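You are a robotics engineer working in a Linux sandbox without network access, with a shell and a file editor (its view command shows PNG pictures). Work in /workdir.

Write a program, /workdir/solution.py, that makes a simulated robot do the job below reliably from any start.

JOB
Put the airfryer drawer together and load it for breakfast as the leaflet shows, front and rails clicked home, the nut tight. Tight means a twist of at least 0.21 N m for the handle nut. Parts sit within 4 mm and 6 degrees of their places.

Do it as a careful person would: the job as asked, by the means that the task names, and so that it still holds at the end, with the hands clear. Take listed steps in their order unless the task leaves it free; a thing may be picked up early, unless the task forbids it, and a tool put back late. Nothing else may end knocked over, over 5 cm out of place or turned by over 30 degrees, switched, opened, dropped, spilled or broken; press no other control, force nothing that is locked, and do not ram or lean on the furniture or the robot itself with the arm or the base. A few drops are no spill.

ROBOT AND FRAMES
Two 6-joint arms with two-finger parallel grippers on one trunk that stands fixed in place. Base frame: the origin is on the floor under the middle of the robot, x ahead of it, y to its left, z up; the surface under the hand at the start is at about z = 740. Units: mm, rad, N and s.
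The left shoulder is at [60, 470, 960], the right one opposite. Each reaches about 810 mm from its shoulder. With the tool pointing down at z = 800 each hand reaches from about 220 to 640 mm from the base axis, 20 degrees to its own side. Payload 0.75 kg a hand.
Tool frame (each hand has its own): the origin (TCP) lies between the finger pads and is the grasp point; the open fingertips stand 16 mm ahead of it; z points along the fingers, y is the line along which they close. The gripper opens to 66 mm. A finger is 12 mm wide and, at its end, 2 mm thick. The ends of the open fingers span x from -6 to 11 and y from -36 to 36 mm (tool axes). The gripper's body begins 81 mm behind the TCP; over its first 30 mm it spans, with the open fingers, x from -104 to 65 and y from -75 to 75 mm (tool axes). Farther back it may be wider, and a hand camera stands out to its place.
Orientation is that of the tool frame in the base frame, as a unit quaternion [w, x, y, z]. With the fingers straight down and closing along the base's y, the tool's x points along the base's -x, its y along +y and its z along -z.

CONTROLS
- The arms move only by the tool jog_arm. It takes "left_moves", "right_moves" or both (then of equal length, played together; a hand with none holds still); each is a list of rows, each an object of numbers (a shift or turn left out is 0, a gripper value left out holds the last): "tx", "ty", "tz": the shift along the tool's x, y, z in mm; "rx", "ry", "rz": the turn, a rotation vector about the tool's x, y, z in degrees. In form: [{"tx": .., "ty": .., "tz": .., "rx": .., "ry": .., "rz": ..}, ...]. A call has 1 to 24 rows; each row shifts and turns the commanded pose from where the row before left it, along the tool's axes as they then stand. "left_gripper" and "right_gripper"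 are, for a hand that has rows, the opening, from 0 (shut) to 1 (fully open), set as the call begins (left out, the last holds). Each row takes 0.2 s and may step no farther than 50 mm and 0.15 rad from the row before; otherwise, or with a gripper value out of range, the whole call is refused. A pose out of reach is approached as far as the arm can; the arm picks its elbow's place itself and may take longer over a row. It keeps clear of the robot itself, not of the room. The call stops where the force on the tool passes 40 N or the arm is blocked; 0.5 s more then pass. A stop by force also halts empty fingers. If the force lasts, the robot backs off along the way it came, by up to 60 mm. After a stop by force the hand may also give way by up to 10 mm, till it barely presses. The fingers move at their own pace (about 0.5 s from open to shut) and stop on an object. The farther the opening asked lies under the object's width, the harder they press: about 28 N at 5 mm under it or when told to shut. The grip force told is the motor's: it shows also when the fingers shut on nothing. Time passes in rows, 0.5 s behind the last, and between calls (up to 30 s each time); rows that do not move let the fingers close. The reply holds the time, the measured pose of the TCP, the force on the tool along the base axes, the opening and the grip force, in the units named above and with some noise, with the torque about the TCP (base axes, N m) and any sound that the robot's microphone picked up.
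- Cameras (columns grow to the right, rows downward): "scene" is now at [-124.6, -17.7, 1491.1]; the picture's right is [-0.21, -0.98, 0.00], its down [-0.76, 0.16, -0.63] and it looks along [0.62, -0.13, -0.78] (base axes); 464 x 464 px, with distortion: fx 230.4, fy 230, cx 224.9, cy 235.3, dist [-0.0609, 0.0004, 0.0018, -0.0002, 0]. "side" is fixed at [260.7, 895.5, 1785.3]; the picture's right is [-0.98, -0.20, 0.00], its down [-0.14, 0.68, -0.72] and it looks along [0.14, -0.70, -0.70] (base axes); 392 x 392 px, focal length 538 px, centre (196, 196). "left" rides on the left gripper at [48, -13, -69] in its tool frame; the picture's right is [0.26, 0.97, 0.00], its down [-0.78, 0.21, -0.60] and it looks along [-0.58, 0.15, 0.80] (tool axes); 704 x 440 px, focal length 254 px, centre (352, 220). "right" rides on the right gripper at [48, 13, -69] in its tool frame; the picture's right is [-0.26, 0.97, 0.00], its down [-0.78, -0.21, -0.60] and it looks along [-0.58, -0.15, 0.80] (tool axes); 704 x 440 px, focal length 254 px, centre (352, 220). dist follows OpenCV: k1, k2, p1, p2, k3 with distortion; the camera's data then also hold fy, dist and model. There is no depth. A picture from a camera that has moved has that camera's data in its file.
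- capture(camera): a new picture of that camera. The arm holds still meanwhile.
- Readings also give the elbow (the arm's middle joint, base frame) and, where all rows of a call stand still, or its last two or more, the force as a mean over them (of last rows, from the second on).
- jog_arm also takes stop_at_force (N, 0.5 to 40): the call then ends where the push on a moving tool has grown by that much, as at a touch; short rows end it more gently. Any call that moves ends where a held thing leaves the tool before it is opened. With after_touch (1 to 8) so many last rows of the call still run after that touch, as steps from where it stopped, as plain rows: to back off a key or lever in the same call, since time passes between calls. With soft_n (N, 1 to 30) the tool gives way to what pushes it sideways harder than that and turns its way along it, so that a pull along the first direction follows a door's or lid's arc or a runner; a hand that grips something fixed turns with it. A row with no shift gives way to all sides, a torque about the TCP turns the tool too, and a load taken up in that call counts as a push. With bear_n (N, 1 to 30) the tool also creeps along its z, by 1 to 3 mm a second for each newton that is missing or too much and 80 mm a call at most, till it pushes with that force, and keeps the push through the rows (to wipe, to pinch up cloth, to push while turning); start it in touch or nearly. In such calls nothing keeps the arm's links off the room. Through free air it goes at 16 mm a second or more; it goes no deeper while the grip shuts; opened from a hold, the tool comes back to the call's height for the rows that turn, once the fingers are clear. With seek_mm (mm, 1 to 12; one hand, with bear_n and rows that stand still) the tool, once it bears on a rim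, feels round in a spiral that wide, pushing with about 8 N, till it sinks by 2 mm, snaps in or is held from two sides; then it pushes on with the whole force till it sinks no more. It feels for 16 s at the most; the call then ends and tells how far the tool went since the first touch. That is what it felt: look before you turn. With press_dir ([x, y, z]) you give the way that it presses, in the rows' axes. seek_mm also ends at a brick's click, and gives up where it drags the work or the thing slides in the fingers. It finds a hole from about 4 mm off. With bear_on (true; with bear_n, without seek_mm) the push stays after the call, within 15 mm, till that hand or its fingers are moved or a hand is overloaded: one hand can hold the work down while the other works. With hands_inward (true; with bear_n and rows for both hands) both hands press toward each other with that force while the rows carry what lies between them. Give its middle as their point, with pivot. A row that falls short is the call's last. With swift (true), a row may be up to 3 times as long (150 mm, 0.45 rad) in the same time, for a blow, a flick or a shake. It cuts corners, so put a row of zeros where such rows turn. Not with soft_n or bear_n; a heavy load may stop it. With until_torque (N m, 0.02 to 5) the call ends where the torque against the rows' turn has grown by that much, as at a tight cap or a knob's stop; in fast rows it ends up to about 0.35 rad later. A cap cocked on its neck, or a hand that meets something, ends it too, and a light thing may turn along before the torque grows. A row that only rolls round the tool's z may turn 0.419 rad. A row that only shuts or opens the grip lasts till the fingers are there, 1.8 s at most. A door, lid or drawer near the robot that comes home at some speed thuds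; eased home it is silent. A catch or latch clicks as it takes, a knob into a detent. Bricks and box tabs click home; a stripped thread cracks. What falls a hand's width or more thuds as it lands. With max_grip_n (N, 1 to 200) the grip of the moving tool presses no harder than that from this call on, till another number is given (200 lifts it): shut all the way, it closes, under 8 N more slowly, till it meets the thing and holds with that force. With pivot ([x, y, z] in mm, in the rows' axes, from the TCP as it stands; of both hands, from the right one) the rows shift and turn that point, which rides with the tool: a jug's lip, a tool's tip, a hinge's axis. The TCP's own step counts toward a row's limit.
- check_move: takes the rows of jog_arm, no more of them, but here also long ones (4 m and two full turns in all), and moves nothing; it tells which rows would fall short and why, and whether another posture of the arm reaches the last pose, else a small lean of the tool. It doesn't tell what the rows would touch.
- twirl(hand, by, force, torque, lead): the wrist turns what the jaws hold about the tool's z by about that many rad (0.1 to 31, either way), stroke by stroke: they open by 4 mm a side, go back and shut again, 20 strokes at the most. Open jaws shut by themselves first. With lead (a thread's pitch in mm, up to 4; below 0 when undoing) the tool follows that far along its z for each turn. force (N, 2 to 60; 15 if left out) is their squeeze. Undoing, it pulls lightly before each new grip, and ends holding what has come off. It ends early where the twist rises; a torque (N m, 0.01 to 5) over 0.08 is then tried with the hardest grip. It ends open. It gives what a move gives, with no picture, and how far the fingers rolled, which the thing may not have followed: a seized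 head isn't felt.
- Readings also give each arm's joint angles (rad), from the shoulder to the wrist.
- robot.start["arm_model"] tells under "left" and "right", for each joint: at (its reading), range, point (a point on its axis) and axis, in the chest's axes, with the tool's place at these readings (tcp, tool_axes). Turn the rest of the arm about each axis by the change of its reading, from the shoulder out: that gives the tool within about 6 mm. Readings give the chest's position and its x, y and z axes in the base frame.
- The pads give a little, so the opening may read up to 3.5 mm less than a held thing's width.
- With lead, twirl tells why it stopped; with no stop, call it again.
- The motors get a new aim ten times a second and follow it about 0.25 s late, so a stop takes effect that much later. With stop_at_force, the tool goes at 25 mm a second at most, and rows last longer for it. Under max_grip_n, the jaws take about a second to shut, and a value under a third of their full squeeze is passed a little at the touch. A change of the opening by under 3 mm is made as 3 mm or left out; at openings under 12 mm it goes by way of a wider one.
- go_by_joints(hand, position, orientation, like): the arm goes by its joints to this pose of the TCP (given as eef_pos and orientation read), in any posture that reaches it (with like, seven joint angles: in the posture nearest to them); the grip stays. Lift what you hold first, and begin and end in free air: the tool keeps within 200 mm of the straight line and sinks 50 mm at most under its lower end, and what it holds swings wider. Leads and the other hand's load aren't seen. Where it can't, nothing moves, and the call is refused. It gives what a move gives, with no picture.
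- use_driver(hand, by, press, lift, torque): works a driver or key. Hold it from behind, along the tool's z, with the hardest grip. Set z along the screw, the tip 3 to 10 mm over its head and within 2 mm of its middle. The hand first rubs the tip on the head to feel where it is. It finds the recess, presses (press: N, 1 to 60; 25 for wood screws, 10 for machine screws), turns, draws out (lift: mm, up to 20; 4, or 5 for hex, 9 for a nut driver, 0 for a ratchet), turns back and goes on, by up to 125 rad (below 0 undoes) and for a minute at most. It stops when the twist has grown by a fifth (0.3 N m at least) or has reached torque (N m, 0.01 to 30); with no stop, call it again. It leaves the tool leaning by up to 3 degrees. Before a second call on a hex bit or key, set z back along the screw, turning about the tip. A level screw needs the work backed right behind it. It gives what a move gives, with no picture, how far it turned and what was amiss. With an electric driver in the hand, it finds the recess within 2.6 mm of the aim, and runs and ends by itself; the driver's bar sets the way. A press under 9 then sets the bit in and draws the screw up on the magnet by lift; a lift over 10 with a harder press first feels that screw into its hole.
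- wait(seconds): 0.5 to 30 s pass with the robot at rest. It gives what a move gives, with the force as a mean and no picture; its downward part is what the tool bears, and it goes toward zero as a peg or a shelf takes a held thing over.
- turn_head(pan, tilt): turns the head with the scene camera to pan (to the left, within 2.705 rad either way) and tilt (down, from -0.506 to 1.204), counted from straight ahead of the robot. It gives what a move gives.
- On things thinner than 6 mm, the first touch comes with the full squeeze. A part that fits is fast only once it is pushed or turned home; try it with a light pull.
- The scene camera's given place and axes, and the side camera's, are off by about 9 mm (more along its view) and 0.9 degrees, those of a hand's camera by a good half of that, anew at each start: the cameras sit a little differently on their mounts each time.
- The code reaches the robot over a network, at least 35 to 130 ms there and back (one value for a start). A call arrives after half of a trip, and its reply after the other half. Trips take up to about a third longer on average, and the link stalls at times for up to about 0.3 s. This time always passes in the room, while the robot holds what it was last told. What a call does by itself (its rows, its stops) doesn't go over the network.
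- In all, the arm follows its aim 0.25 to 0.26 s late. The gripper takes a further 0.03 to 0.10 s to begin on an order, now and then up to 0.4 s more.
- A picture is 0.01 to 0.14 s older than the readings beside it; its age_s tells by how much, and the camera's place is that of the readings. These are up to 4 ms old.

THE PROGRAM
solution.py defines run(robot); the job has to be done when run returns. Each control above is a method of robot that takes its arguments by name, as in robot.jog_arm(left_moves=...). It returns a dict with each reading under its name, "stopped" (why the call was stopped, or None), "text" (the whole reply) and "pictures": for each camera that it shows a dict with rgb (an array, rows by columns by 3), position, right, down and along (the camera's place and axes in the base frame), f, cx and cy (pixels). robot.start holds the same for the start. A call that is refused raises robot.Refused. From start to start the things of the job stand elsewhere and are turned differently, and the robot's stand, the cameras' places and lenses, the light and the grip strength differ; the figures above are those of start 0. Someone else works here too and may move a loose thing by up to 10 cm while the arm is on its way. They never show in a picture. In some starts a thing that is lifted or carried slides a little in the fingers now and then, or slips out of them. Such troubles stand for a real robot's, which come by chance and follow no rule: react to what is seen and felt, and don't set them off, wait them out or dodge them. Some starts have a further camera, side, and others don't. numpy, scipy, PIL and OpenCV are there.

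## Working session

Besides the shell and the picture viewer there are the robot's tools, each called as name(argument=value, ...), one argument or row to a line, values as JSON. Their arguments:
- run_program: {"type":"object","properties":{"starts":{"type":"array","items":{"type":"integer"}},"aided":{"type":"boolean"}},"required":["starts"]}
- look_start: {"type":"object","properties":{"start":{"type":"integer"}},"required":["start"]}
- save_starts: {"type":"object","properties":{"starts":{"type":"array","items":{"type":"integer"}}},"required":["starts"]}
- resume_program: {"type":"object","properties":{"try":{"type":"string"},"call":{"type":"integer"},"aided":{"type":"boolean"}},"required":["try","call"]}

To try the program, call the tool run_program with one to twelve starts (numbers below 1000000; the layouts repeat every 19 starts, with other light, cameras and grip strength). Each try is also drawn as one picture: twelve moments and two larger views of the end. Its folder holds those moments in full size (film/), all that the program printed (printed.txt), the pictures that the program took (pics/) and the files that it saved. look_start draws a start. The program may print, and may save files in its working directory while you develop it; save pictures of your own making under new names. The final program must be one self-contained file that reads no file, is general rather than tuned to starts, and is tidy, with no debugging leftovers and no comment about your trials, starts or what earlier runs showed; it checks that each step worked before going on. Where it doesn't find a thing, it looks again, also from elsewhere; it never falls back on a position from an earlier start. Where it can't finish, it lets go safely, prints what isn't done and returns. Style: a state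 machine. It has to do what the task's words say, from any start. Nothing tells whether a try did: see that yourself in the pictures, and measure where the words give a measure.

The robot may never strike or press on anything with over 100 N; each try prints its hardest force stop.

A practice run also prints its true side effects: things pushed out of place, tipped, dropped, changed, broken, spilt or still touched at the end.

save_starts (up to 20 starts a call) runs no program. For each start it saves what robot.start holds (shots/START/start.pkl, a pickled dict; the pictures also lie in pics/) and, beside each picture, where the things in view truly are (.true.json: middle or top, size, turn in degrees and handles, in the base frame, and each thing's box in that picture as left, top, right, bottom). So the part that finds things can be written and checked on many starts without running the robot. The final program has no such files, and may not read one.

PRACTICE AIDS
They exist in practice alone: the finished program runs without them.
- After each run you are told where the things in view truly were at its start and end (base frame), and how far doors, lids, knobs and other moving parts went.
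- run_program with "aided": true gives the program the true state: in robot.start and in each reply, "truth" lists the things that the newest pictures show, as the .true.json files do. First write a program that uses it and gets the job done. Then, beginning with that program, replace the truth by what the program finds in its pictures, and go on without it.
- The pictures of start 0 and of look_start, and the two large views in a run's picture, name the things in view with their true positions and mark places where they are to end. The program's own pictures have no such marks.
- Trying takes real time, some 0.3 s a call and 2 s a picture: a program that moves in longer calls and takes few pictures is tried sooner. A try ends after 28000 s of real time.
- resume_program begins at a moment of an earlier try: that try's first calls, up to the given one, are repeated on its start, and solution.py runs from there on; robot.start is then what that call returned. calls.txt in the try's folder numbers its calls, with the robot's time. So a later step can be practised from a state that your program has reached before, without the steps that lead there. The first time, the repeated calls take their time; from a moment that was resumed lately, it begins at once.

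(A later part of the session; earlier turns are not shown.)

View /workdir/runs/041_start206/film.png

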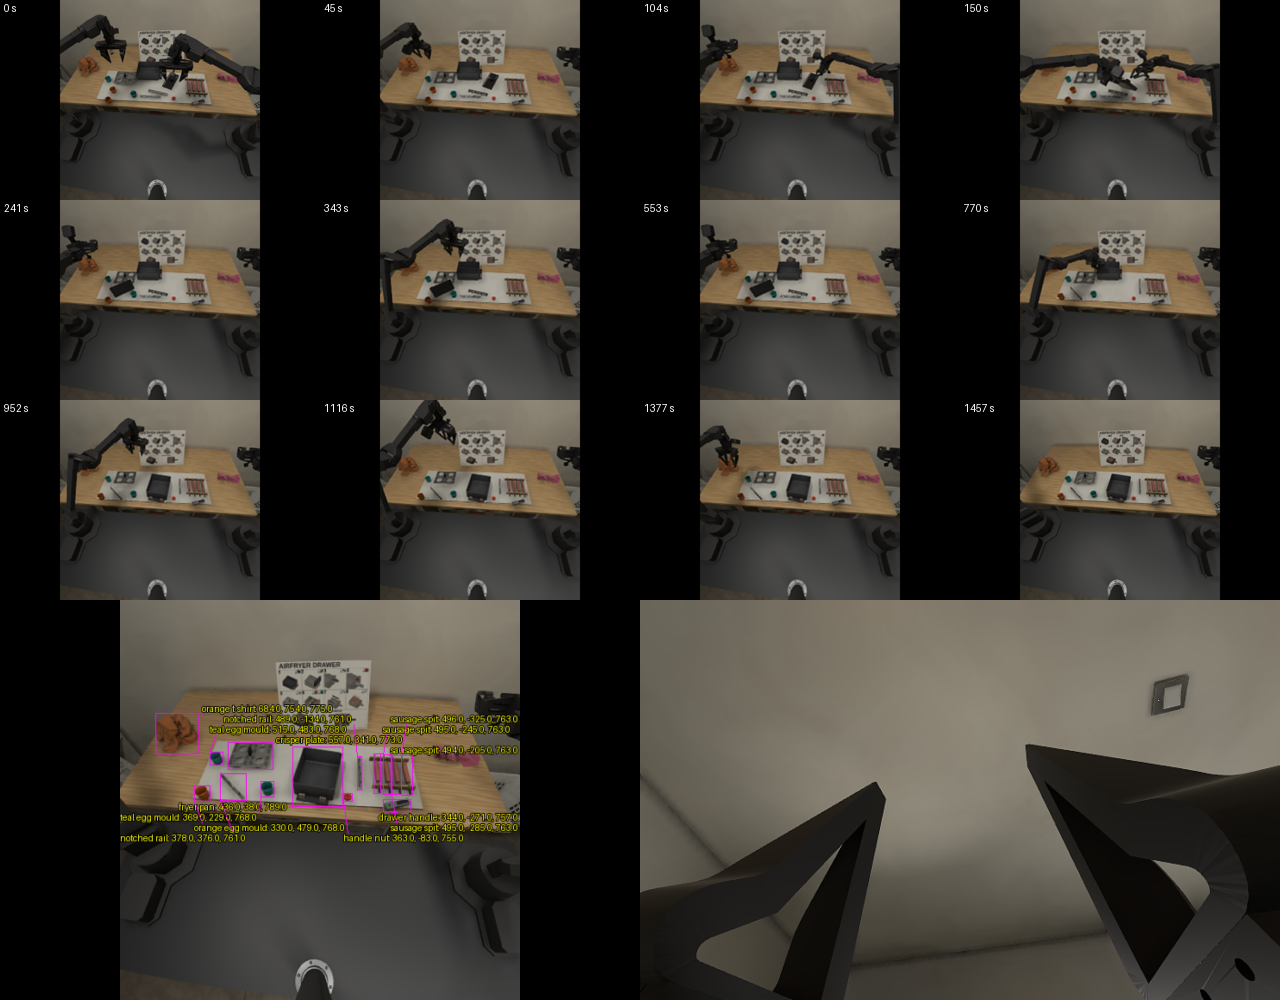

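```bash
cd /workdir; wc -l src/*.py; cat src/m_job.py
```

```text
   104 src/a_geom.py
   153 src/b_shape.py
   144 src/c_parts.py
   188 src/d_arm.py
   212 src/e_world.py
   222 src/f_sight.py
   110 src/g_world.py
   339 src/h_find.py
   154 src/i_move.py
    59 src/j_grasp.py
   330 src/k_plan.py
   290 src/l_hands.py
   414 src/m_job.py
  2719 total
# ---------------------------------------------------------------- the job

SURVEY = ((130, -10, 460), (330, -20, 340), (90, -90, 330), (90, 90, 360))
MOST_STEPS, MOST_TROUBLES, MOST_SEARCHES, MOST_MISSES, MOST_PECKS, MOST_DRAGS, MOST_STROKES = 900, 50, 6, 2, 4, 8, 160


class Job:
    """The job as a state machine: each state is a method that does one step, checks it, and names the next."""

    def __init__(self, robot):
        self.world = World(robot)
        left, right = (Worker(self.world, hand) for hand in self.world.hands.values())
        left.mate, right.mate = right, left
        self.workers = {left.hand: left, right.hand: right}
        self.state, self.plan, self.way, self.fixed, self.arranged = self.get_ready, None, None, [self.world.board], False
        self.active, self.nut_way, self.twists = None, 0, []
        self.steps = self.troubles = self.surveys = self.drags = self.pecks = self.strokes = self.inspections = 0

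    def step(self):
        self.steps += 1
        try:
            self.state = self.state()
        except Trouble as trouble:
            self.troubles += 1
            print(f'{self.state.__name__}: {trouble}')
            self.state = self.recover
        if self.state and (self.steps > MOST_STEPS or self.troubles > MOST_TROUBLES):
            self.state = self.finish

    @property
    def holder(self):
        return next((worker for worker in self.workers.values() if worker.hand.held), None)

    def nearest(self, place):
        """The hands that hold nothing, the one nearer to a place first."""
        free = [worker for worker in self.workers.values() if not worker.hand.held]
        return sorted(free, key=lambda worker: np.linalg.norm(worker.arm.shoulder - place))

    def loose_parts(self):
        return [part for part in self.world.parts if part.parent is None]

    # finding the parts

    def get_ready(self):
        """Takes the hands aside, and lets each camera learn its place from the fingers."""
        world = self.world
        try_seats(world)
        for worker in self.workers.values():
            worker.park()
        for hand in world.hands.values():
            for width, fitter, subject in ((30., acquire, world), (OPEN, fit, world.known)):
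                hand.arm.grip(width)
                fitter(subject, world.take(hand), {hand: finger_edges(hand.arm.width, hand.camera.local[:3, 3])})
        picture = world.take()
        find_board(world, picture)
        take_stock(world, picture, [world.pan, world.front, world.nut, *world.moulds, *world.spits])
        return self.survey

    def survey(self):
        """Each hand looks over its half of the board, from other places each time."""
        world = self.world
        scatter, self.surveys = min(90., 45. * self.surveys), self.surveys + 1
        for worker in self.nearest(CENTRE):
            worker.mate.park()
            for x, y, distance in SURVEY:
                B, (dx, dy) = world.board.T, world.rng.uniform(-scatter, scatter, 2)
                if worker.face(apply(B, (worker.arm.sign * x + dx, y + dy, 10)), distance, (90, 78, 66, 54), B[:3, 0]):
                    take_stock(world, world.take(worker.hand), self.loose_parts())
        return self.find_ledge if world.pan.found else self.decide

    def find_ledge(self):
        """Looks down beside the ends of the pan until it is plain which of them has the ledge."""
        world = self.world
        for end in (150, -150, 200, -200):
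            if world.pan.votes >= 2:
                break
            place = apply(world.pan.T, (end, 0, 10))
            worker = self.nearest(place)[0]
            worker.mate.park()
            if worker.face(place, 300):
                take_stock(world, world.take(worker.hand), [])
        return self.decide

    def search(self):
        """Looks for a part where it was last, with one hand and then the other, and else all over the board."""
        world, part = self.world, self.wanted()
        part.searches += 1
        workers = self.nearest(part.middle)
        if part.best is None or part.searches > len(workers):
            part.found = part.doubted = False
            return self.survey
        worker, place = workers[part.searches - 1], np.r_[part.middle[:2], BOARD_TOP + 20]
        worker.mate.park()
        if worker.face(place, 240 + part.shape.radius, (90, 78, 66, 54)):
            worker.look()
            take_white(world, worker.picture)
            part.doubted = False
            share = worker.share(part)
            part.found = bool(find(world, worker.picture, part, place, 220, max(FAIR, share + .02))) or share > FAIR
            if not part.found and part.seat and np.linalg.norm((place - part.seat.T[:3, 3])[:2]) < 100:
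                try_poses(world, worker.picture, part, [part.seat.T], doubt=lambda *_: spread(3., 2.), parent=part.seat.base, plain=.3)
        return self.decide

    def wanted(self):
        """A part that has to be looked for: one that isn't needed yet is sought less long."""
        for part in self.world.parts:
            if part.found and not part.doubted:
                part.searches = 0
            elif part.searches < (MOST_SEARCHES if part in (self.world.pan, self.next_part()) else 3):
                return part
        return None

    def next_part(self):
        return next((part for part in self.world.leaflet if not part.seated), None)

    # choosing the next step

    def decide(self):
        world, part, self.active = self.world, self.next_part(), None
        if self.wanted():
            return self.search
        if not world.pan.found:
            return self.finish
        if self.holder:
            return self.think_again
        if not self.arranged:
            return self.arrange
        if world.nut.seated and not world.nut_tight and self.strokes < MOST_STROKES:
            return self.reach_nut
        if part is None:
            return self.inspect
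        if not part.found:
            return self.finish
        self.plan = plan_fitting(world, part) or plan_making_room(world, part)
        if self.plan is None:
            self.arranged = False
            raise Trouble(f'there is no way to put the {part.name} in')
        return self.fetch

    def think_again(self):
        """Plans anew for a part that is still held after some trouble; if it keeps missing, it is taken afresh."""
        world, part = self.world, self.holder.hand.held
        fitting = self.arranged and part is self.next_part() and part.misses < MOST_MISSES
        self.plan = plan_fitting(world, part) if fitting else None
        self.plan = self.plan or plan_clearing(world, part, [world.pan.T] if self.arranged else self.way)
        if self.plan is None:
            raise Trouble(f'there is no place for the {part.name}')
        return self.deliver

    def arrange(self):
        """Clears the way of the pan, and drags it to where both hands can work in it."""
        self.way, blockers = plan_drag(self.world, self.fixed)
        if blockers:
            self.plan = plan_clearing(self.world, blockers[0], self.way) if blockers[0].detours < 3 else None
            if self.plan is None:
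                self.fixed.append(blockers[0])
            return self.fetch if self.plan else self.arrange
        if len(self.way) > 1 and self.drags < MOST_DRAGS:
            return self.drag
        self.arranged = True
        self.world.share_out()
        return self.decide

    def drag(self):
        pan = self.world.pan
        hand, grasp, poses = plan_pull(self.world, self.way)
        worker = self.active = self.workers[hand]
        worker.mate.park()
        self.drags += 1
        if worker.approach(pan, grasp, pan.T) and not self.wanted():
            worker.close_on(pan, grasp)
            worker.drag(poses)
            worker.put_down()
            pan.doubted = True
        return self.decide

    # taking a part to its place

    def fetch(self):
        plan, worker = self.plan, self.workers[self.plan.hand]
        worker.mate.park()
        if not worker.approach(plan.part, plan.grasp, plan.start):
            return self.decide
        self.active = worker
        part, seat = plan.part, plan.part.seat
        nearly_home = plan.final and not plan.second and part.parent and apart(part.T, seat.T) < 12 and seat.height(part) < 4.5
        worker.close_on(part, plan.grasp)
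        self.world.rig.clicked = False
        if nearly_home and (seat.push or not seat.feel):
            return self.push_home if seat.push else self.set_right
        worker.rise()
        return self.deliver

    def deliver(self):
        self.active = self.holder
        return self.hand_over if self.plan.second else self.fit_in if self.plan.final else self.set_down

    def hand_over(self):
        plan, giver = self.plan, self.holder
        taker = giver.mate
        taker.park()
        giver.carry(plan.meeting)
        self.active = taker
        taker.approach(plan.part, plan.second, plan.part.T)
        taker.close_on(plan.part, plan.second)
        giver.arm.grip(giver.hand.grasp.opening)
        giver.hand.held = giver.hand.grasp = plan.second = None
        plan.hand = taker.hand
        giver.withdraw(45.)
        giver.park()
        taker.check_hold()
        return self.deliver

    def set_down(self):
        worker, part, target = self.holder, self.plan.part, self.plan.target
        worker.carry(lifted(target, 25))
        worker.line_up(lambda: lifted(target, 10), 3., 2)
        worker.lower(lifted(target, -1.5))
        worker.put_down()
        part.detours, part.misses = part.detours + 1, 0
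        worker.spot(part)
        return self.decide

    def fit_in(self):
        """Brings the held part over its seat, with the other hand's camera on it where its own doesn't show enough."""
        world, worker, part = self.world, self.holder, self.plan.part
        seat = part.seat
        part.misses += 1
        if worker.reaches_seat():
            worker.carry(seat.T @ seat.waiting)
        if not worker.reaches_seat():
            part.misses = MOST_MISSES
            raise Trouble(f'the seat is out of reach as the {part.name} is held')
        if part is world.front or vagueness(world, worker.picture, part, seat.base) > seat.play + .1:
            worker.mate.watch(part, seat.base)
            worker.look_both()
        if world.pan.doubted:
            raise Trouble('the pan is not where it was')
        self.pecks = 0
        return self.insert

    def insert(self):
        """Lines the part up and lowers it into its seat. If it is held up, it tries again, and at last feels for the way in."""
        worker, part = self.holder, self.plan.part
        seat = part.seat
        self.pecks += 1
        for height in np.arange(seat.entry + 5, 20, -25) if seat.entry > 40 else (seat.entry + 5,):
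            if worker.line_up(lambda: lifted(seat.T, height), seat.play) > 4:
                raise Trouble(f'the {part.name} does not come into line with its seat')
        self.world.rig.clicked = False
        worker.sink()
        if seat.height(part) > seat.caught and seat.feel and self.pecks > 1:
            worker.press(seat.push or 6., seek_mm=seat.feel)
        if seat.height(part) < seat.caught:
            return self.push_home if seat.push else self.release
        if self.pecks >= MOST_PECKS:
            raise Trouble(f'the {part.name} does not find the way into its seat')
        worker.advance(lifted(worker.hand.T, seat.entry + 4 - seat.height(part)), 4.)
        return self.insert

    def push_home(self):
        """Presses the part until it clicks. If no click is heard, a light pull tells whether it is fast all the same."""
        world, worker, part = self.world, self.holder, self.plan.part
        for harder in (0., 3., 5.):
            perched = abs(worker.slope()) > 1 and part.seat.height(part) > 2.4
            if part in world.rails and not world.rig.clicked and (perched or harder):
                worker.edge_over()
            if not world.rig.clicked:
                worker.press(part.seat.push + harder)
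        if not world.rig.clicked and not worker.holds_fast():
            raise Trouble(f'the {part.name} did not click home')
        return self.release

    def set_right(self):
        """Shifts a part that lies in its seat, but askew."""
        worker, part = self.holder, self.plan.part
        part.shifts += 1
        worker.check_hold()
        worker.line_up(lambda: lifted(part.seat.goal, 2.), 1.)
        worker.sink()
        return self.release

    def release(self):
        worker, part = self.holder, self.plan.part
        seat, T = part.seat, worker.let_go()
        local, sigma = (seat.local, spread(.3, .3)) if seat.push else (inv(seat.base.T) @ T, spread(1.5, 2.))
        if seat.base is self.world.front:
            local[:2, 3], sigma[:2] = seat.local[:2, 3], .5
        part.put(local, sigma, seat.base)
        worker.withdraw()
        return self.check

    def check(self):
        """Sees whether the part sits in its place, now that the hand is off it. The moulds may have shifted the plate."""
        world, worker, part = self.world, self.workers[self.plan.hand], self.plan.part
        worker.look_both()
        if worker.share(part) < .5:
            worker.spot(part)
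        part.seated = self.sits(part)
        if not part.seated:
            raise Trouble(f'the {part.name} does not sit in its place')
        if part in world.moulds and all(mould.seated for mould in world.moulds):
            world.plate.seated = False
            world.plate.seated = self.sits(world.plate)
        return self.decide

    def sits(self, part):
        """The handle droops until its nut is tight, and the nut begins above its place. The plate counts with its moulds."""
        world = self.world
        part.turn_like(part.seat.T)
        shift = part.middle - apply(part.seat.T, part.kind.middle)
        turn = np.linalg.norm(rotvec((inv(part.seat.T) @ part.T)[:3, :3])) / DEG
        if part in (world.handle, world.nut):
            return np.linalg.norm(shift) < 8 and turn < 12
        riders = [mould.middle - mould.seat.goal[:3, 3] for mould in world.moulds if mould.parent is part and mould.seated]
        limit = 3.5 if part.seat.push else min(3.8, 2.4 + .5 * part.shifts + .6 * part.seated)
        return max(np.hypot(*each[:2]) for each in [shift] + riders) < limit and abs(shift[2]) < 4.5 and turn < 5

    # the nut

    def reach_nut(self):
        """Puts the fingers of the hand that is best placed about the nut."""
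        grips = nut_grips(self.world.nut.seat.T)
        options = [(cost, worker, way) for hand, worker in self.workers.items() for way, cost in enumerate(strain(hand, grips))]
        _, worker, way = min(options, key=lambda option: option[0])
        self.active, self.nut_way, self.twists = worker, way, []
        worker.mate.park()
        worker.arm.grip(NUT_OPENING)
        worker.travel(backed(worker.nut_grip(way), 45))
        worker.look()
        worker.come_to(backed(worker.nut_grip(way), 25), 1.)
        worker.advance(worker.nut_grip(way), 5.)
        return self.run_down

    def run_down(self):
        """Runs the nut down with light strokes; a firm one after every few tells whether it is down."""
        worker, way, nut = self.active, self.nut_way, self.world.nut
        worker.centre_on_nut(way)
        twists = [worker.stroke(way, firm) for firm in (False, False, False, False, True)]
        self.strokes += len(twists)
        down = nut.seat.height(nut) < -2.5 and (twists[-1] > .15 or np.median(twists) > .1)
        return self.pull_up if down or self.strokes > MOST_STROKES - 40 else self.run_down

    def pull_up(self):
        """Goes on with firm strokes until the nut has borne its twist in a row of them."""
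        worker, world = self.active, self.world
        worker.centre_on_nut(self.nut_way)
        self.twists.append(worker.stroke(self.nut_way, True))
        self.strokes += 1
        world.nut_tight = len(self.twists) >= 14 and np.median(self.twists[-7:]) > NUT_TIGHT
        if not world.nut_tight and self.strokes < MOST_STROKES:
            return self.pull_up
        worker.withdraw()
        return self.decide

    # the end, and trouble

    def inspect(self):
        """Looks over the loaded drawer from above, and takes up again what doesn't sit in its place."""
        world = self.world
        worker = self.nearest(world.pan.middle)[0]
        worker.mate.park()
        self.inspections += 1
        for spit in world.spits:
            spit.loosen(spread((1., 3., .5), .5))
        if worker.face(world.pan.middle, 300):
            worker.look(thorough=True)
            for part in (world.plate, *world.moulds, *world.spits):
                if part in worker.seen and worker.seen[part].amount > 25:
                    part.doubted = worker.share(part) < .4
                    part.seated = self.sits(part) and not part.doubted
        return self.decide if self.next_part() and self.inspections < 4 else self.finish

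    def recover(self):
        """Gets the hands clear of whatever they were at; a part that is still held stays so."""
        for worker in self.workers.values():
            if worker is self.active or (self.active and worker.watching):
                worker.hand.shunned.append(worker.hand.T)
        self.active = None
        for worker in self.workers.values():
            hand = worker.hand
            if hand.held is self.world.pan:
                worker.put_down()
                self.world.pan.doubted = True
            elif hand.held:
                worker.check_hold()
                worker.rise(or_leave=True)
            elif not self.world.clear(hand.bodies(), self.world.obstacles(but=[hand]), 25):
                worker.withdraw(50.)
        return self.decide

    def finish(self):
        """Sets down what is still held, takes the hands clear, and tells what isn't done."""
        world = self.world
        for worker in self.workers.values():
            if worker.hand.held:
                with contextlib.suppress(Trouble):
                    self.plan = plan_clearing(world, worker.hand.held, [world.pan.T])
                    if self.plan and not self.plan.second:
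                        self.set_down()
            with contextlib.suppress(Trouble):
                if worker.hand.held:
                    worker.feel_down()
                    worker.put_down()
                worker.park()
        left = [part.name for part in world.leaflet if not part.seated] + ['tightening the nut'] * (not world.nut_tight)
        print('Not done: ' + ', '.join(left) if left else 'The drawer is put together and loaded.')
        return None


def run(robot):
    job = Job(robot)
    while job.state:
        job.step()
```

```bash
cd /workdir; cat src/l_hands.py src/c_parts.py
```

```text
# ---------------------------------------------------------------- taking parts and setting them down

STANDOFF, NUT_SWING, NUT_OPENING, NUT_TIGHT, NUT_LIMIT = 85., 14 * DEG, 36., .24, .34


class Worker(Mover):
    """A hand that takes parts and sets them down, watching them through its camera."""

    def __init__(self, world, hand):
        super().__init__(world, hand)
        self.mate, self.picture, self.seen, self.watching, self.frictions = None, None, {}, False, []

    # looking

    def look(self, thorough=False):
        """Takes a picture and fits all things to it; a loose part that doesn't show where it should is doubted.
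        A thorough look first tries whether the pan, or the other hand's load, fits better a little way off."""
        world = self.world
        self.picture = world.take(self.hand)
        self.seen = track(world, self.picture)
        if thorough:
            regain(world, self.picture, self.mate.hand, spread(6., 1.), .72)
            regain(world, self.picture, world.pan, spread((6., 6., 1.), (.2, .2, 2.)), .7)
            self.seen = track(world, self.picture)
        for thing, sighting in self.seen.items():
            if thing.parent is None and thing is not world.board and sighting.amount > 20:
                thing.doubted = sighting.share < (FAIR if thing.doubted else .3)

    def look_both(self):
        if self.mate.watching:
            self.mate.look(thorough=True)
        self.look(thorough=True)

    def share(self, thing):
        return self.seen[thing].share if thing in self.seen else 0.

    def spot(self, part):
        """Makes sure of a part before the hand; a loose one may have been moved."""
        world = self.world
        self.look()
        if part.parent:
            sure = regain(world, self.picture, part, spread(4., 3.)) > .45
        else:
            take_white(world, self.picture)
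            sure = find(world, self.picture, part, part.middle, 120, max(FAIR, self.share(part) + .02)) or self.share(part) > .5
        part.doubted = not sure
        if not sure:
            raise Trouble(f'the {part.name} is not where it was')
        if not part.carried:
            weigh_ends(world, self.picture, part)

    def park(self):
        self.watching = False
        super().park()

    def watch(self, part, base):
        self.watching = super().watch(part, base)

    # holding

    def pinches(self, grasp):
        return max(1., grasp.width - 5) < self.arm.width < grasp.width + 3

    def check_hold(self, doubt=1.):
        """Makes sure that the part is still in the fingers, and sees how it sits there."""
        hand, part = self.hand, self.hand.held
        lever, before = part.local[:3, 3] - PAD, self.share(part)
        part.loosen(hinged(doubt * spread((1., .3, 1.), (2., 3., 1.)), lever))
        hand.catch_up(.15)
        self.look()
        share = self.share(part)
        if share < max(.62, before - .05):
            share = regain(self.world, self.picture, part, hinged(spread((4., .4, 7.), (4., 10., 2.)), lever))
        if not self.pinches(hand.grasp) or share < .3:
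            self.lose_hold()
            raise Trouble(f'the {part.name} has left the fingers')
        part.turn_like(hand.T @ inv(hand.grasp.T))

    def lose_hold(self):
        part = self.hand.held
        part.put(part.T, spread(4., 4.))
        part.found, part.votes, self.hand.held, self.hand.grasp = False, 0., None, None

    def approach(self, part, grasp, start):
        """Goes before a part that was at start, and tells whether it still is."""
        self.arm.grip(grasp.opening)
        self.travel(backed(start @ grasp.take, STANDOFF))
        self.spot(part)
        part.turn_like(start)
        return apart(part.T, start) < 12

    def close_on(self, part, grasp):
        hand = self.hand
        self.advance(backed(part.T @ grasp.take, 25), 10.)
        self.look()
        if part in self.seen and self.share(part) < .3:
            part.doubted = True
            raise Trouble(f'the {part.name} is no longer before the fingers')
        self.come_to(backed(part.T @ grasp.take, 20), 1.)
        self.advance(part.T @ grasp.take, 5.)
        self.come_to(part.T @ grasp.take, 1.2, 2)
        self.arm.grip(0, grasp.squeeze)
        if not self.pinches(grasp):
            self.arm.grip(grasp.opening)
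            part.doubted = True
            raise Trouble(f'the fingers did not get the {part.name}')
        if part.parent is None:
            part.came_from = at_rest(self.world, part)
        local = inv(hand.T) @ part.T
        point, R = apply(local, grasp.point) * [1, 0, 1], rot(np.cross(local[:3, :3] @ grasp.T[:3, 1], EY)) @ local[:3, :3]
        part.put(pose(point - R @ grasp.point, R), hinged(spread((1.5, .4, 1.5), (2., 3., 1.)), -R @ grasp.point), hand)
        hand.held, hand.grasp, part.seated = part, grasp, False

    def advance(self, goal, step, settle=True):
        stopped = self.glide(goal, step, settle)
        if stopped:
            raise Trouble(f'the {self.arm.side} hand was stopped: {stopped}')

    def rise(self, or_leave=False):
        """Lifts the held part off what it lies on, or out of its seat. If it doesn't come, it may be left there."""
        part, start = self.hand.held, self.hand.T
        over_seat = (inv(part.seat.T) @ part.T)[:3, 3]
        height = max(30., part.seat.entry + 15 - over_seat[2]) if np.linalg.norm(over_seat[:2]) < 30 else 30.
        stopped = self.glide(lifted(start, height), 6.)
        if stopped and or_leave and self.pinches(self.hand.grasp):
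            self.feel_down()
            self.arm.grip(self.hand.grasp.release)
            self.lose_hold()
            self.world.pan.doubted = True
        if stopped:
            raise Trouble(f'the {self.arm.side} hand was stopped in lifting: {stopped}')
        self.check_hold()

    def drag(self, poses):
        """Slides the held pan through poses, at the height at which it stands."""
        hand, path = self.hand, [self.arm.q]
        tools = [hand.T] + [lifted(T @ inv(at_rest(self.world, hand.held)) @ hand.T, 1.) for T in poses]
        for A, B in zip(tools, tools[1:]):
            for share in np.linspace(0, 1, int(apart(A, B) / 7) + 2)[1:]:
                path.append(hand.joints_for(blend(A, B, share), path[-1]))
        stopped = self.arm.follow(path[1:], settle=True)
        if stopped:
            raise Trouble(f'the pan was stopped on its way: {stopped}')

    def tool_for(self, T):
        return T @ inv(self.hand.held.local)

    def reaches_seat(self):
        """Whether the arm can bring the part to its seat as it now sits in the fingers."""
        seat = self.hand.held.seat
        tools = [self.tool_for(lifted(seat.T, height)) for height in (0, seat.entry + 5)]
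        return all(self.arm.reaches(T, self.hand.joints_for(T)) for T in tools)

    def carry(self, T):
        self.travel(self.tool_for(T))
        self.check_hold(.4)

    def line_up(self, target, within=1.2, tries=3):
        """Brings the held part to a pose that is told anew after each look; tells how far off it stays, its height counting less."""
        part = self.hand.held
        for _ in range(tries):
            self.come_to(self.tool_for(target()), .9 * within, 3)
            if self.mate.watching:
                self.mate.look()
            self.check_hold(.15)
            off = apart(lifted(part.T, .7 * (target()[2, 3] - part.T[2, 3])), target())
            if off < within:
                break
        return off

    def lower(self, T):
        self.advance(self.tool_for(T), 3., settle=False)

    def sink(self):
        """Lowers the held part into its seat in short steps, until it stays behind. Once it is in, it draws a loose base along."""
        part = self.hand.held
        seat, bias = part.seat, self.arm.bias.copy()
        for height in np.arange(seat.height(part) - 3, -7, -3):
            self.lower(lifted(seat.T if height > seat.entry - 7 else seat.goal, height))
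            behind = seat.height(part) - height
            if behind < 1.5:
                bias = self.arm.bias.copy()
            elif behind > 3.5:
                break
        self.arm.bias = bias
        self.touched(.5)

    def press(self, force, **how):
        self.arm.bear(force, self.hand.T[:3, :3].T @ -UP, **how)
        self.touched(1.)

    def slope(self):
        """By how many degrees the held part's end along its x is lower than it should be."""
        part = self.hand.held
        return rotvec((inv(part.seat.T) @ part.T)[:3, :3])[1] / DEG

    def edge_over(self):
        """Slides a rail that has one end up on a lug of the pan toward its low end."""
        seat, bias = self.hand.held.seat, self.arm.bias.copy()
        along, way = (inv(seat.T) @ self.hand.held.T)[0, 3], np.sign(self.slope())
        for shift in (1.5, 3., 4.5):
            self.lower(seat.T @ pose((along + way * shift, 0, -1)))
            self.arm.bias = bias.copy()
        self.touched(.5)

    def holds_fast(self):
        """Pulls lightly at the held part, and tells whether the pan comes along. If so, it sets them down again."""
        world, part, start, bias = self.world, self.hand.held, self.hand.T, self.arm.bias.copy()
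        self.mate.watch(part, world.pan)
        self.look_both()
        self.glide(lifted(start, 15), 4.)
        self.arm.bias = bias.copy()
        watcher = self.mate if self.mate.watching else self
        regain(world, world.take(watcher.hand), world.pan, spread((3., 3., 7.), (2.5, 2.5, 1.)))
        fast = part.seat.height(part) < 5.5
        if fast:
            self.glide(start, 4.)
            self.arm.bias = bias
        world.pan.put(at_rest(world, world.pan), resting_doubt(world, world.pan, world.pan.T))
        self.look_both()
        return fast

    def touched(self, share):
        """The held part has borne on its base, which may have given way; looks how they stand now."""
        world, base = self.world, self.hand.held.seat.base
        world.pan.loosen(share * spread((3., 3., 0), (0, 0, 1.5)))
        if base is world.plate:
            base.loosen(spread((2., 2., 0), (0, 0, 1.)))
            for mould in world.moulds:
                if mould.parent is base:
                    mould.loosen(spread((.7, .7, 0), 0))
        self.check_hold()

    def feel_down(self):
        """Lowers the held part until it meets something."""
        part = self.hand.held
        self.glide(lifted(self.hand.T, TABLE_TOP - apply(part.T, part.shape.all)[:, 2].min()), 4., False, stop_at_force=8.)

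    def let_go(self):
        """Opens the fingers as far as they have room, and tells where the part was then."""
        hand, grasp = self.hand, self.hand.grasp
        T, near = hand.held.T, self.world.obstacles(but=[hand])
        widths = np.arange(min(OPEN, grasp.width + (18 if grasp.inside else 30)), grasp.release, -3)
        self.arm.grip(next((width for width in widths if all(
            self.world.clear(hand_bodies(backed(hand.T, way), width), near, 3.) for way in (0, 25, 50))), grasp.release))
        hand.held = hand.grasp = None
        hand.catch_up(.1)
        return T

    def put_down(self):
        """Leaves the held part standing where it is."""
        part = self.hand.held
        self.let_go()
        T = at_rest(self.world, part)
        part.put(T, resting_doubt(self.world, part, T))
        self.withdraw()

    def withdraw(self, way=60.):
        self.glide(backed(self.hand.T, way), 10.)

    # turning the nut

    def centre_on_nut(self, way):
        """Looks at the nut, and puts the open fingers about it for a stroke."""
        world = self.world
        world.pan.loosen(spread((1.5, 1.5, .1), (.1, .1, .7)))
        world.nut.loosen(spread((.15, .15, .7), .3))
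        world.handle.loosen(spread((.1, .1, .4), (.4, .8, 1.5)))
        self.look()
        if self.share(world.nut) < .55 and regain(world, self.picture, world.nut, spread((1.5, 1.5, 3.), 1.)) < .3:
            raise Trouble('the nut is not between the fingers')
        self.come_to(self.nut_grip(way), 1.)

    def nut_grip(self, way):
        nut = self.world.nut
        return nut_grips(pose(nut.T[:3, 3], nut.seat.T[:3, :3]))[way] @ pose(R=rz(-NUT_SWING))

    def stroke(self, way, firm):
        """Turns the nut by one short stroke, and tells the twist that it bore. A light stroke slips on a nut that is down."""
        arm, swing = self.arm, 2 * NUT_SWING
        stopped = arm.roll(0, 200., 4, swing, 10, until_torque=NUT_LIMIT) if firm else arm.roll(0, 15., 5, swing, 2)
        if stopped:
            arm.grip(NUT_OPENING)
            self.centre_on_nut(way)
            return NUT_LIMIT * ('torque' in stopped)
        twist = arm.twist
        if arm.roll(NUT_OPENING, 200., 2, -swing, 2):
            raise Trouble('the fingers caught beside the nut')
        self.frictions.append(-arm.twist)
        return twist - np.mean(self.frictions)
# ---------------------------------------------------------------- the parts, each with its origin at its foot

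TABLE_TOP, BOARD_TOP = 740., 748.
BOARD_HALF = np.array([450., 165.])
RACK_MIDDLE, RACK_HALF, RACK_RISE = np.array([345., 0.]), np.array([83., 40.]), 4.


def pan_shape():
    s = Shape(4.).outline(np.vstack([round_rectangle(94.9 - k, 79.9 - k, 11.5 - k, z)
                                     for k, z in ((5.5, 0), (1.6, 1.6), (0, 5.5), (0, 77.7))]), tone=-1)
    for k in (1, -1):
        s.block(box(-86.5, 86.5, k * 79.5, k * 77.5, 3, 77.6)).block(box(k * 94.5, k * 92.5, -71.5, 71.5, 3, 77.6))
        s.solid(box(105.5, 109.5, k * 28.2, k * 51.8, 9.8, 35.4))
        for j in (1, -1):
            s.block([(j * x, k * y, z) for x, y in ((94.5, 71.5), (91.5, 76.5), (86.5, 79.5), (86.5, 77.5), (92.5, 71.5))
                     for z in (3, 77.6)])
            s.block(box(j * 81.2, j * 84.6, k * 77, k * 80, 77.6, 83))
    return s.block(box(-92.5, 92.5, -77.5, 77.5, 2, 3)).solid(box(93, 118, -62, 62, 0, 9.8), tone=-1).done()


def front_shape():
    s = Shape(4.).solid(box(-9.8, 9.7, -84.95, 84.95, -.3, 83.9), tone=-1).solid(box(9, 37.5, -13.5, 13.5, 22.5, 44), tone=-1)
    s.solid(lathe((2.7, 44), (2.7, 74.3), x=26.4, n=12), crease=0)
    return s.mark([(10, y, z) for y, z in ((-80, 72), (80, 72), (80, 79), (-80, 79))], (1, 0, 0), tone=1).done()


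def handle_shape():
    shaft = np.vstack([round_rectangle(12.3 - k, 8.9 - k, 4.8 - k, x, n=4)[:, [2, 0, 1]] + [0, 0, 8.9]
                       for x, k in ((19.6, 0), (80.6, 0), (84, 1.5), (85.4, 4.5))])
    s = Shape(3.).solid(box(-14.5, 20.3, -13.9, 13.9, 0, 17.6), tone=-1).solid(shaft, tone=-1, crease=0)
    s.mark(ring(3.7, 17.6, n=12), tone=-1).mark(ring(3.7, 0, n=12), -UP, tone=-1)
    return s.mark(rectangle(30.4, 78.35, -7.95, 7.95, 17.9), tone=-1).done()


def nut_shape():
    s = Shape(3.).solid(lathe((14.95, 4.3), (14.95, 14.8))).block(lathe((7, 0), (7, 4.3), n=12))
    return s.mark(ring(3.25, 14.8, n=12), tone=-1).mark(ring(3.2, 0, n=12), -UP, tone=-1).done()


def plate_shape():
    s = Shape(4.).solid(box(-88.05, 88.05, -73.1, 73.1, 12, 15)).solid(box(-4.1, 4.1, -14.3, 14.3, 15, 49.8), tone=-1)
    for i, j in itertools.product((1, -1), repeat=2):
        s.mark(ring(21.5, 15, 45 * i, 36.1 * j)).block(box(78 * i, 82 * i, 63 * j, 67 * j, 0, 12))
    return s.done()


def mould_shape():
    s = Shape(3.).solid(lathe((19.7, 0), (20.45, 20)), seam=20).solid(lathe((20.45, 20), (23.9, 39.4)), seam=20)
    return s.mark(ring(21., 39.5)).done()


def rail_shape():
    s = Shape(3.).solid(box(-80, 80, -5.3, 5.3, 0, 16))
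    for a, b in zip((None, -60, -20, 20, 60), (-60, -20, 20, 60, None)):
        side = [(-80, 16), (-80, 26)] if a is None else [(a + 3, 16), (a + 3, 21), (a + 7, 26)]
        side += [(80, 16), (80, 26)] if b is None else [(b - 3, 16), (b - 3, 21), (b - 7, 26)]
        s.solid([(x, y, z) for x, z in side for y in (-1.9, 1.9)])
    return s.done()


def spit_shape():
    """Unlike the other parts, a spit has its origin in the middle of its sausage. Its axis is y."""
    def along_y(*steps, n):
        return lathe(*steps, n=n)[:, [0, 2, 1]]
    s = Shape(4.).solid(along_y(*[(r, k * y) for k in (1, -1) for r, y in ((4, 56.2), (8.5, 53.3), (11.1, 48.5))], n=20), crease=0)
    return s.solid(along_y((1.5, -91.5), (1.5, 99.5), n=8)).solid(along_y((3.7, -108.5), (3.7, -91.5), n=12), tone=-1).done()


def board_shape():
    """The board, with its origin on its top, and the two bars of the rack for the spits."""
    s = Shape(10.).solid(box(-450, 450, -165, 165, -8, 0), crease=0)
    return s.block(box(261, 429, -78.5, -71.5, 0, 23)).block(box(261, 429, 71.5, 78.5, 0, 23)).done()


def finger_shape(k):
    """The finger on the side k of the tool's y, with the grip shut."""
    def section(z, x0, x1, inner, outer):
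        return [(x, k * y, z) for x in (x0, x1) for y in (inner, outer)]
    s = Shape().block(section(16, -3.4, 6.4, 0, 1.8) + section(-28, -19, 15.3, 4.3, 21))
    s.block(section(-28, -19, 15.3, 4.3, 21) + section(-40, -24, 21, 5, 32) + section(-81, -32, 24, 7, 42))
    return s.done()


def wrist_shape():
    s = Shape(10.).block(box(-104, 65, -75, 75, -111, -81)).block(box(-50, 50, -55, 55, -230, -111))
    return s.block(box(32, 66, -30, 30, -85, -62)).done()


FINGERS = {k: finger_shape(k) for k in (1, -1)}
WRIST = wrist_shape()
FOREARM_SHAPE = Shape(25.).block(box(-38, 38, -38, 38, -30, 320)).done()


def hand_bodies(T, width):
    return [(FINGERS[k], T @ pose((0, k * width / 2, 0))) for k in (1, -1)] + [(WRIST, T)]


# Straight edges of a finger as its camera sees them: two ends, and the way from the dark side to the light one.
FINGER_EDGES = np.array([[(6.4, .05, 16), (-3.4, .05, 16), (0, 0, 1)],
                         [(-4.02, .21, 14), (-19.67, 4.48, -30), (-1, 0, 0)],
                         [(6.86, 2.66, 14), (14.69, 19.72, -25), (1, 0, 0)],
                         [(.78, 2.21, -5), (6.51, 4.86, -33), (1, 0, 0)],
                         [(-1.05, 2.24, -5), (-9.85, 4.59, -30), (-1, 0, 0)]])


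class Kind:
    """What is known beforehand of a kind of part.

    spots are points inside it, which have its colour in any picture; rests are the turns in which it can lie on a
    top, each with the period of its look about the vertical (0 where it is round). Some parts look the same from
    both ends but for a dark patch at one of them: badge holds points on that. Round parts have an axis."""

    def __init__(self, name, shape, spots=(), rests=(), middle=None, badge=None, axis=None):
        self.name, self.shape, self.spots, self.badge = name, shape, np.array(spots, float).reshape(-1, 3), badge
        self.middle, self.axis = shape.centre if middle is None else np.array(middle, float), axis
        self.rests = []
        for R, period in rests:
            foot = R @ self.middle * [1, 1, 0] + UP * (shape.all @ R[2]).min()
            self.rests.append((pose(-foot, R), period * DEG))
        self.period = self.rests[0][1] if rests else 2 * np.pi
        self.twins = [pose(R=rz(a)) for a in np.arange(0, 6.28, self.period or np.pi / 12)]
        self.passable = name in ('front', 'handle', 'rail', 'spit')

    def alike(self, A, B, within=3.):
        """Whether two poses put the part in about the same place."""
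        ends = self.shape.centre + np.eye(3) * self.shape.radius / 3
        return min(np.linalg.norm(apply(A @ twin, ends) - apply(B, ends), axis=1).max() for twin in self.twins) < within


UPRIGHT = np.eye(3)
KINDS = {kind.name: kind for kind in (
    Kind('board', board_shape()),
    Kind('pan', pan_shape(), [(x, y, 30) for x in (-70, 0, 70) for y in (-55, 0, 55)], [(UPRIGHT, 360)], (0, 0, 30),
         np.mgrid[104:115:5, -20:21:5, 10:11].reshape(3, -1).T),
    Kind('front', front_shape(), [(0, y, z) for y in (-65, 0, 65) for z in (15, 55)],
                  [(UPRIGHT, 360), (ry(-90 * DEG), 360)], (0, 0, 42)),
    Kind('handle', handle_shape(), [(x, 0, 9) for x in (12, 25, 45, 65, 78)], [(UPRIGHT, 360)]),
    Kind('nut', nut_shape(), [(x, y, 9) for x in (-7, 7) for y in (-7, 7)], [(UPRIGHT, 0)], axis=UP),
    Kind('plate', plate_shape(), [(0, y, z) for y in (-7, 7) for z in (28, 40)], [(UPRIGHT, 180)]),
    Kind('mould', mould_shape(), [(x, y, z) for x, y, z in ((0, 0, 8), (12, 0, 30), (-12, 0, 30), (0, 12, 30), (0, -12, 30))],
                  [(UPRIGHT, 0)], axis=UP),
    Kind('rail', rail_shape(), [(x, 0, 9) for x in (-70, -35, 0, 35, 70)], [(UPRIGHT, 180), (rx(90 * DEG), 360)]),
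    Kind('spit', spit_shape(), [(0, y, 0) for y in (-44, -22, 0, 22, 44)], [(UPRIGHT, 360)], (0, 0, 0),
         np.mgrid[0:1, -105:-94:2, 0:1].reshape(3, -1).T, EY))}
```

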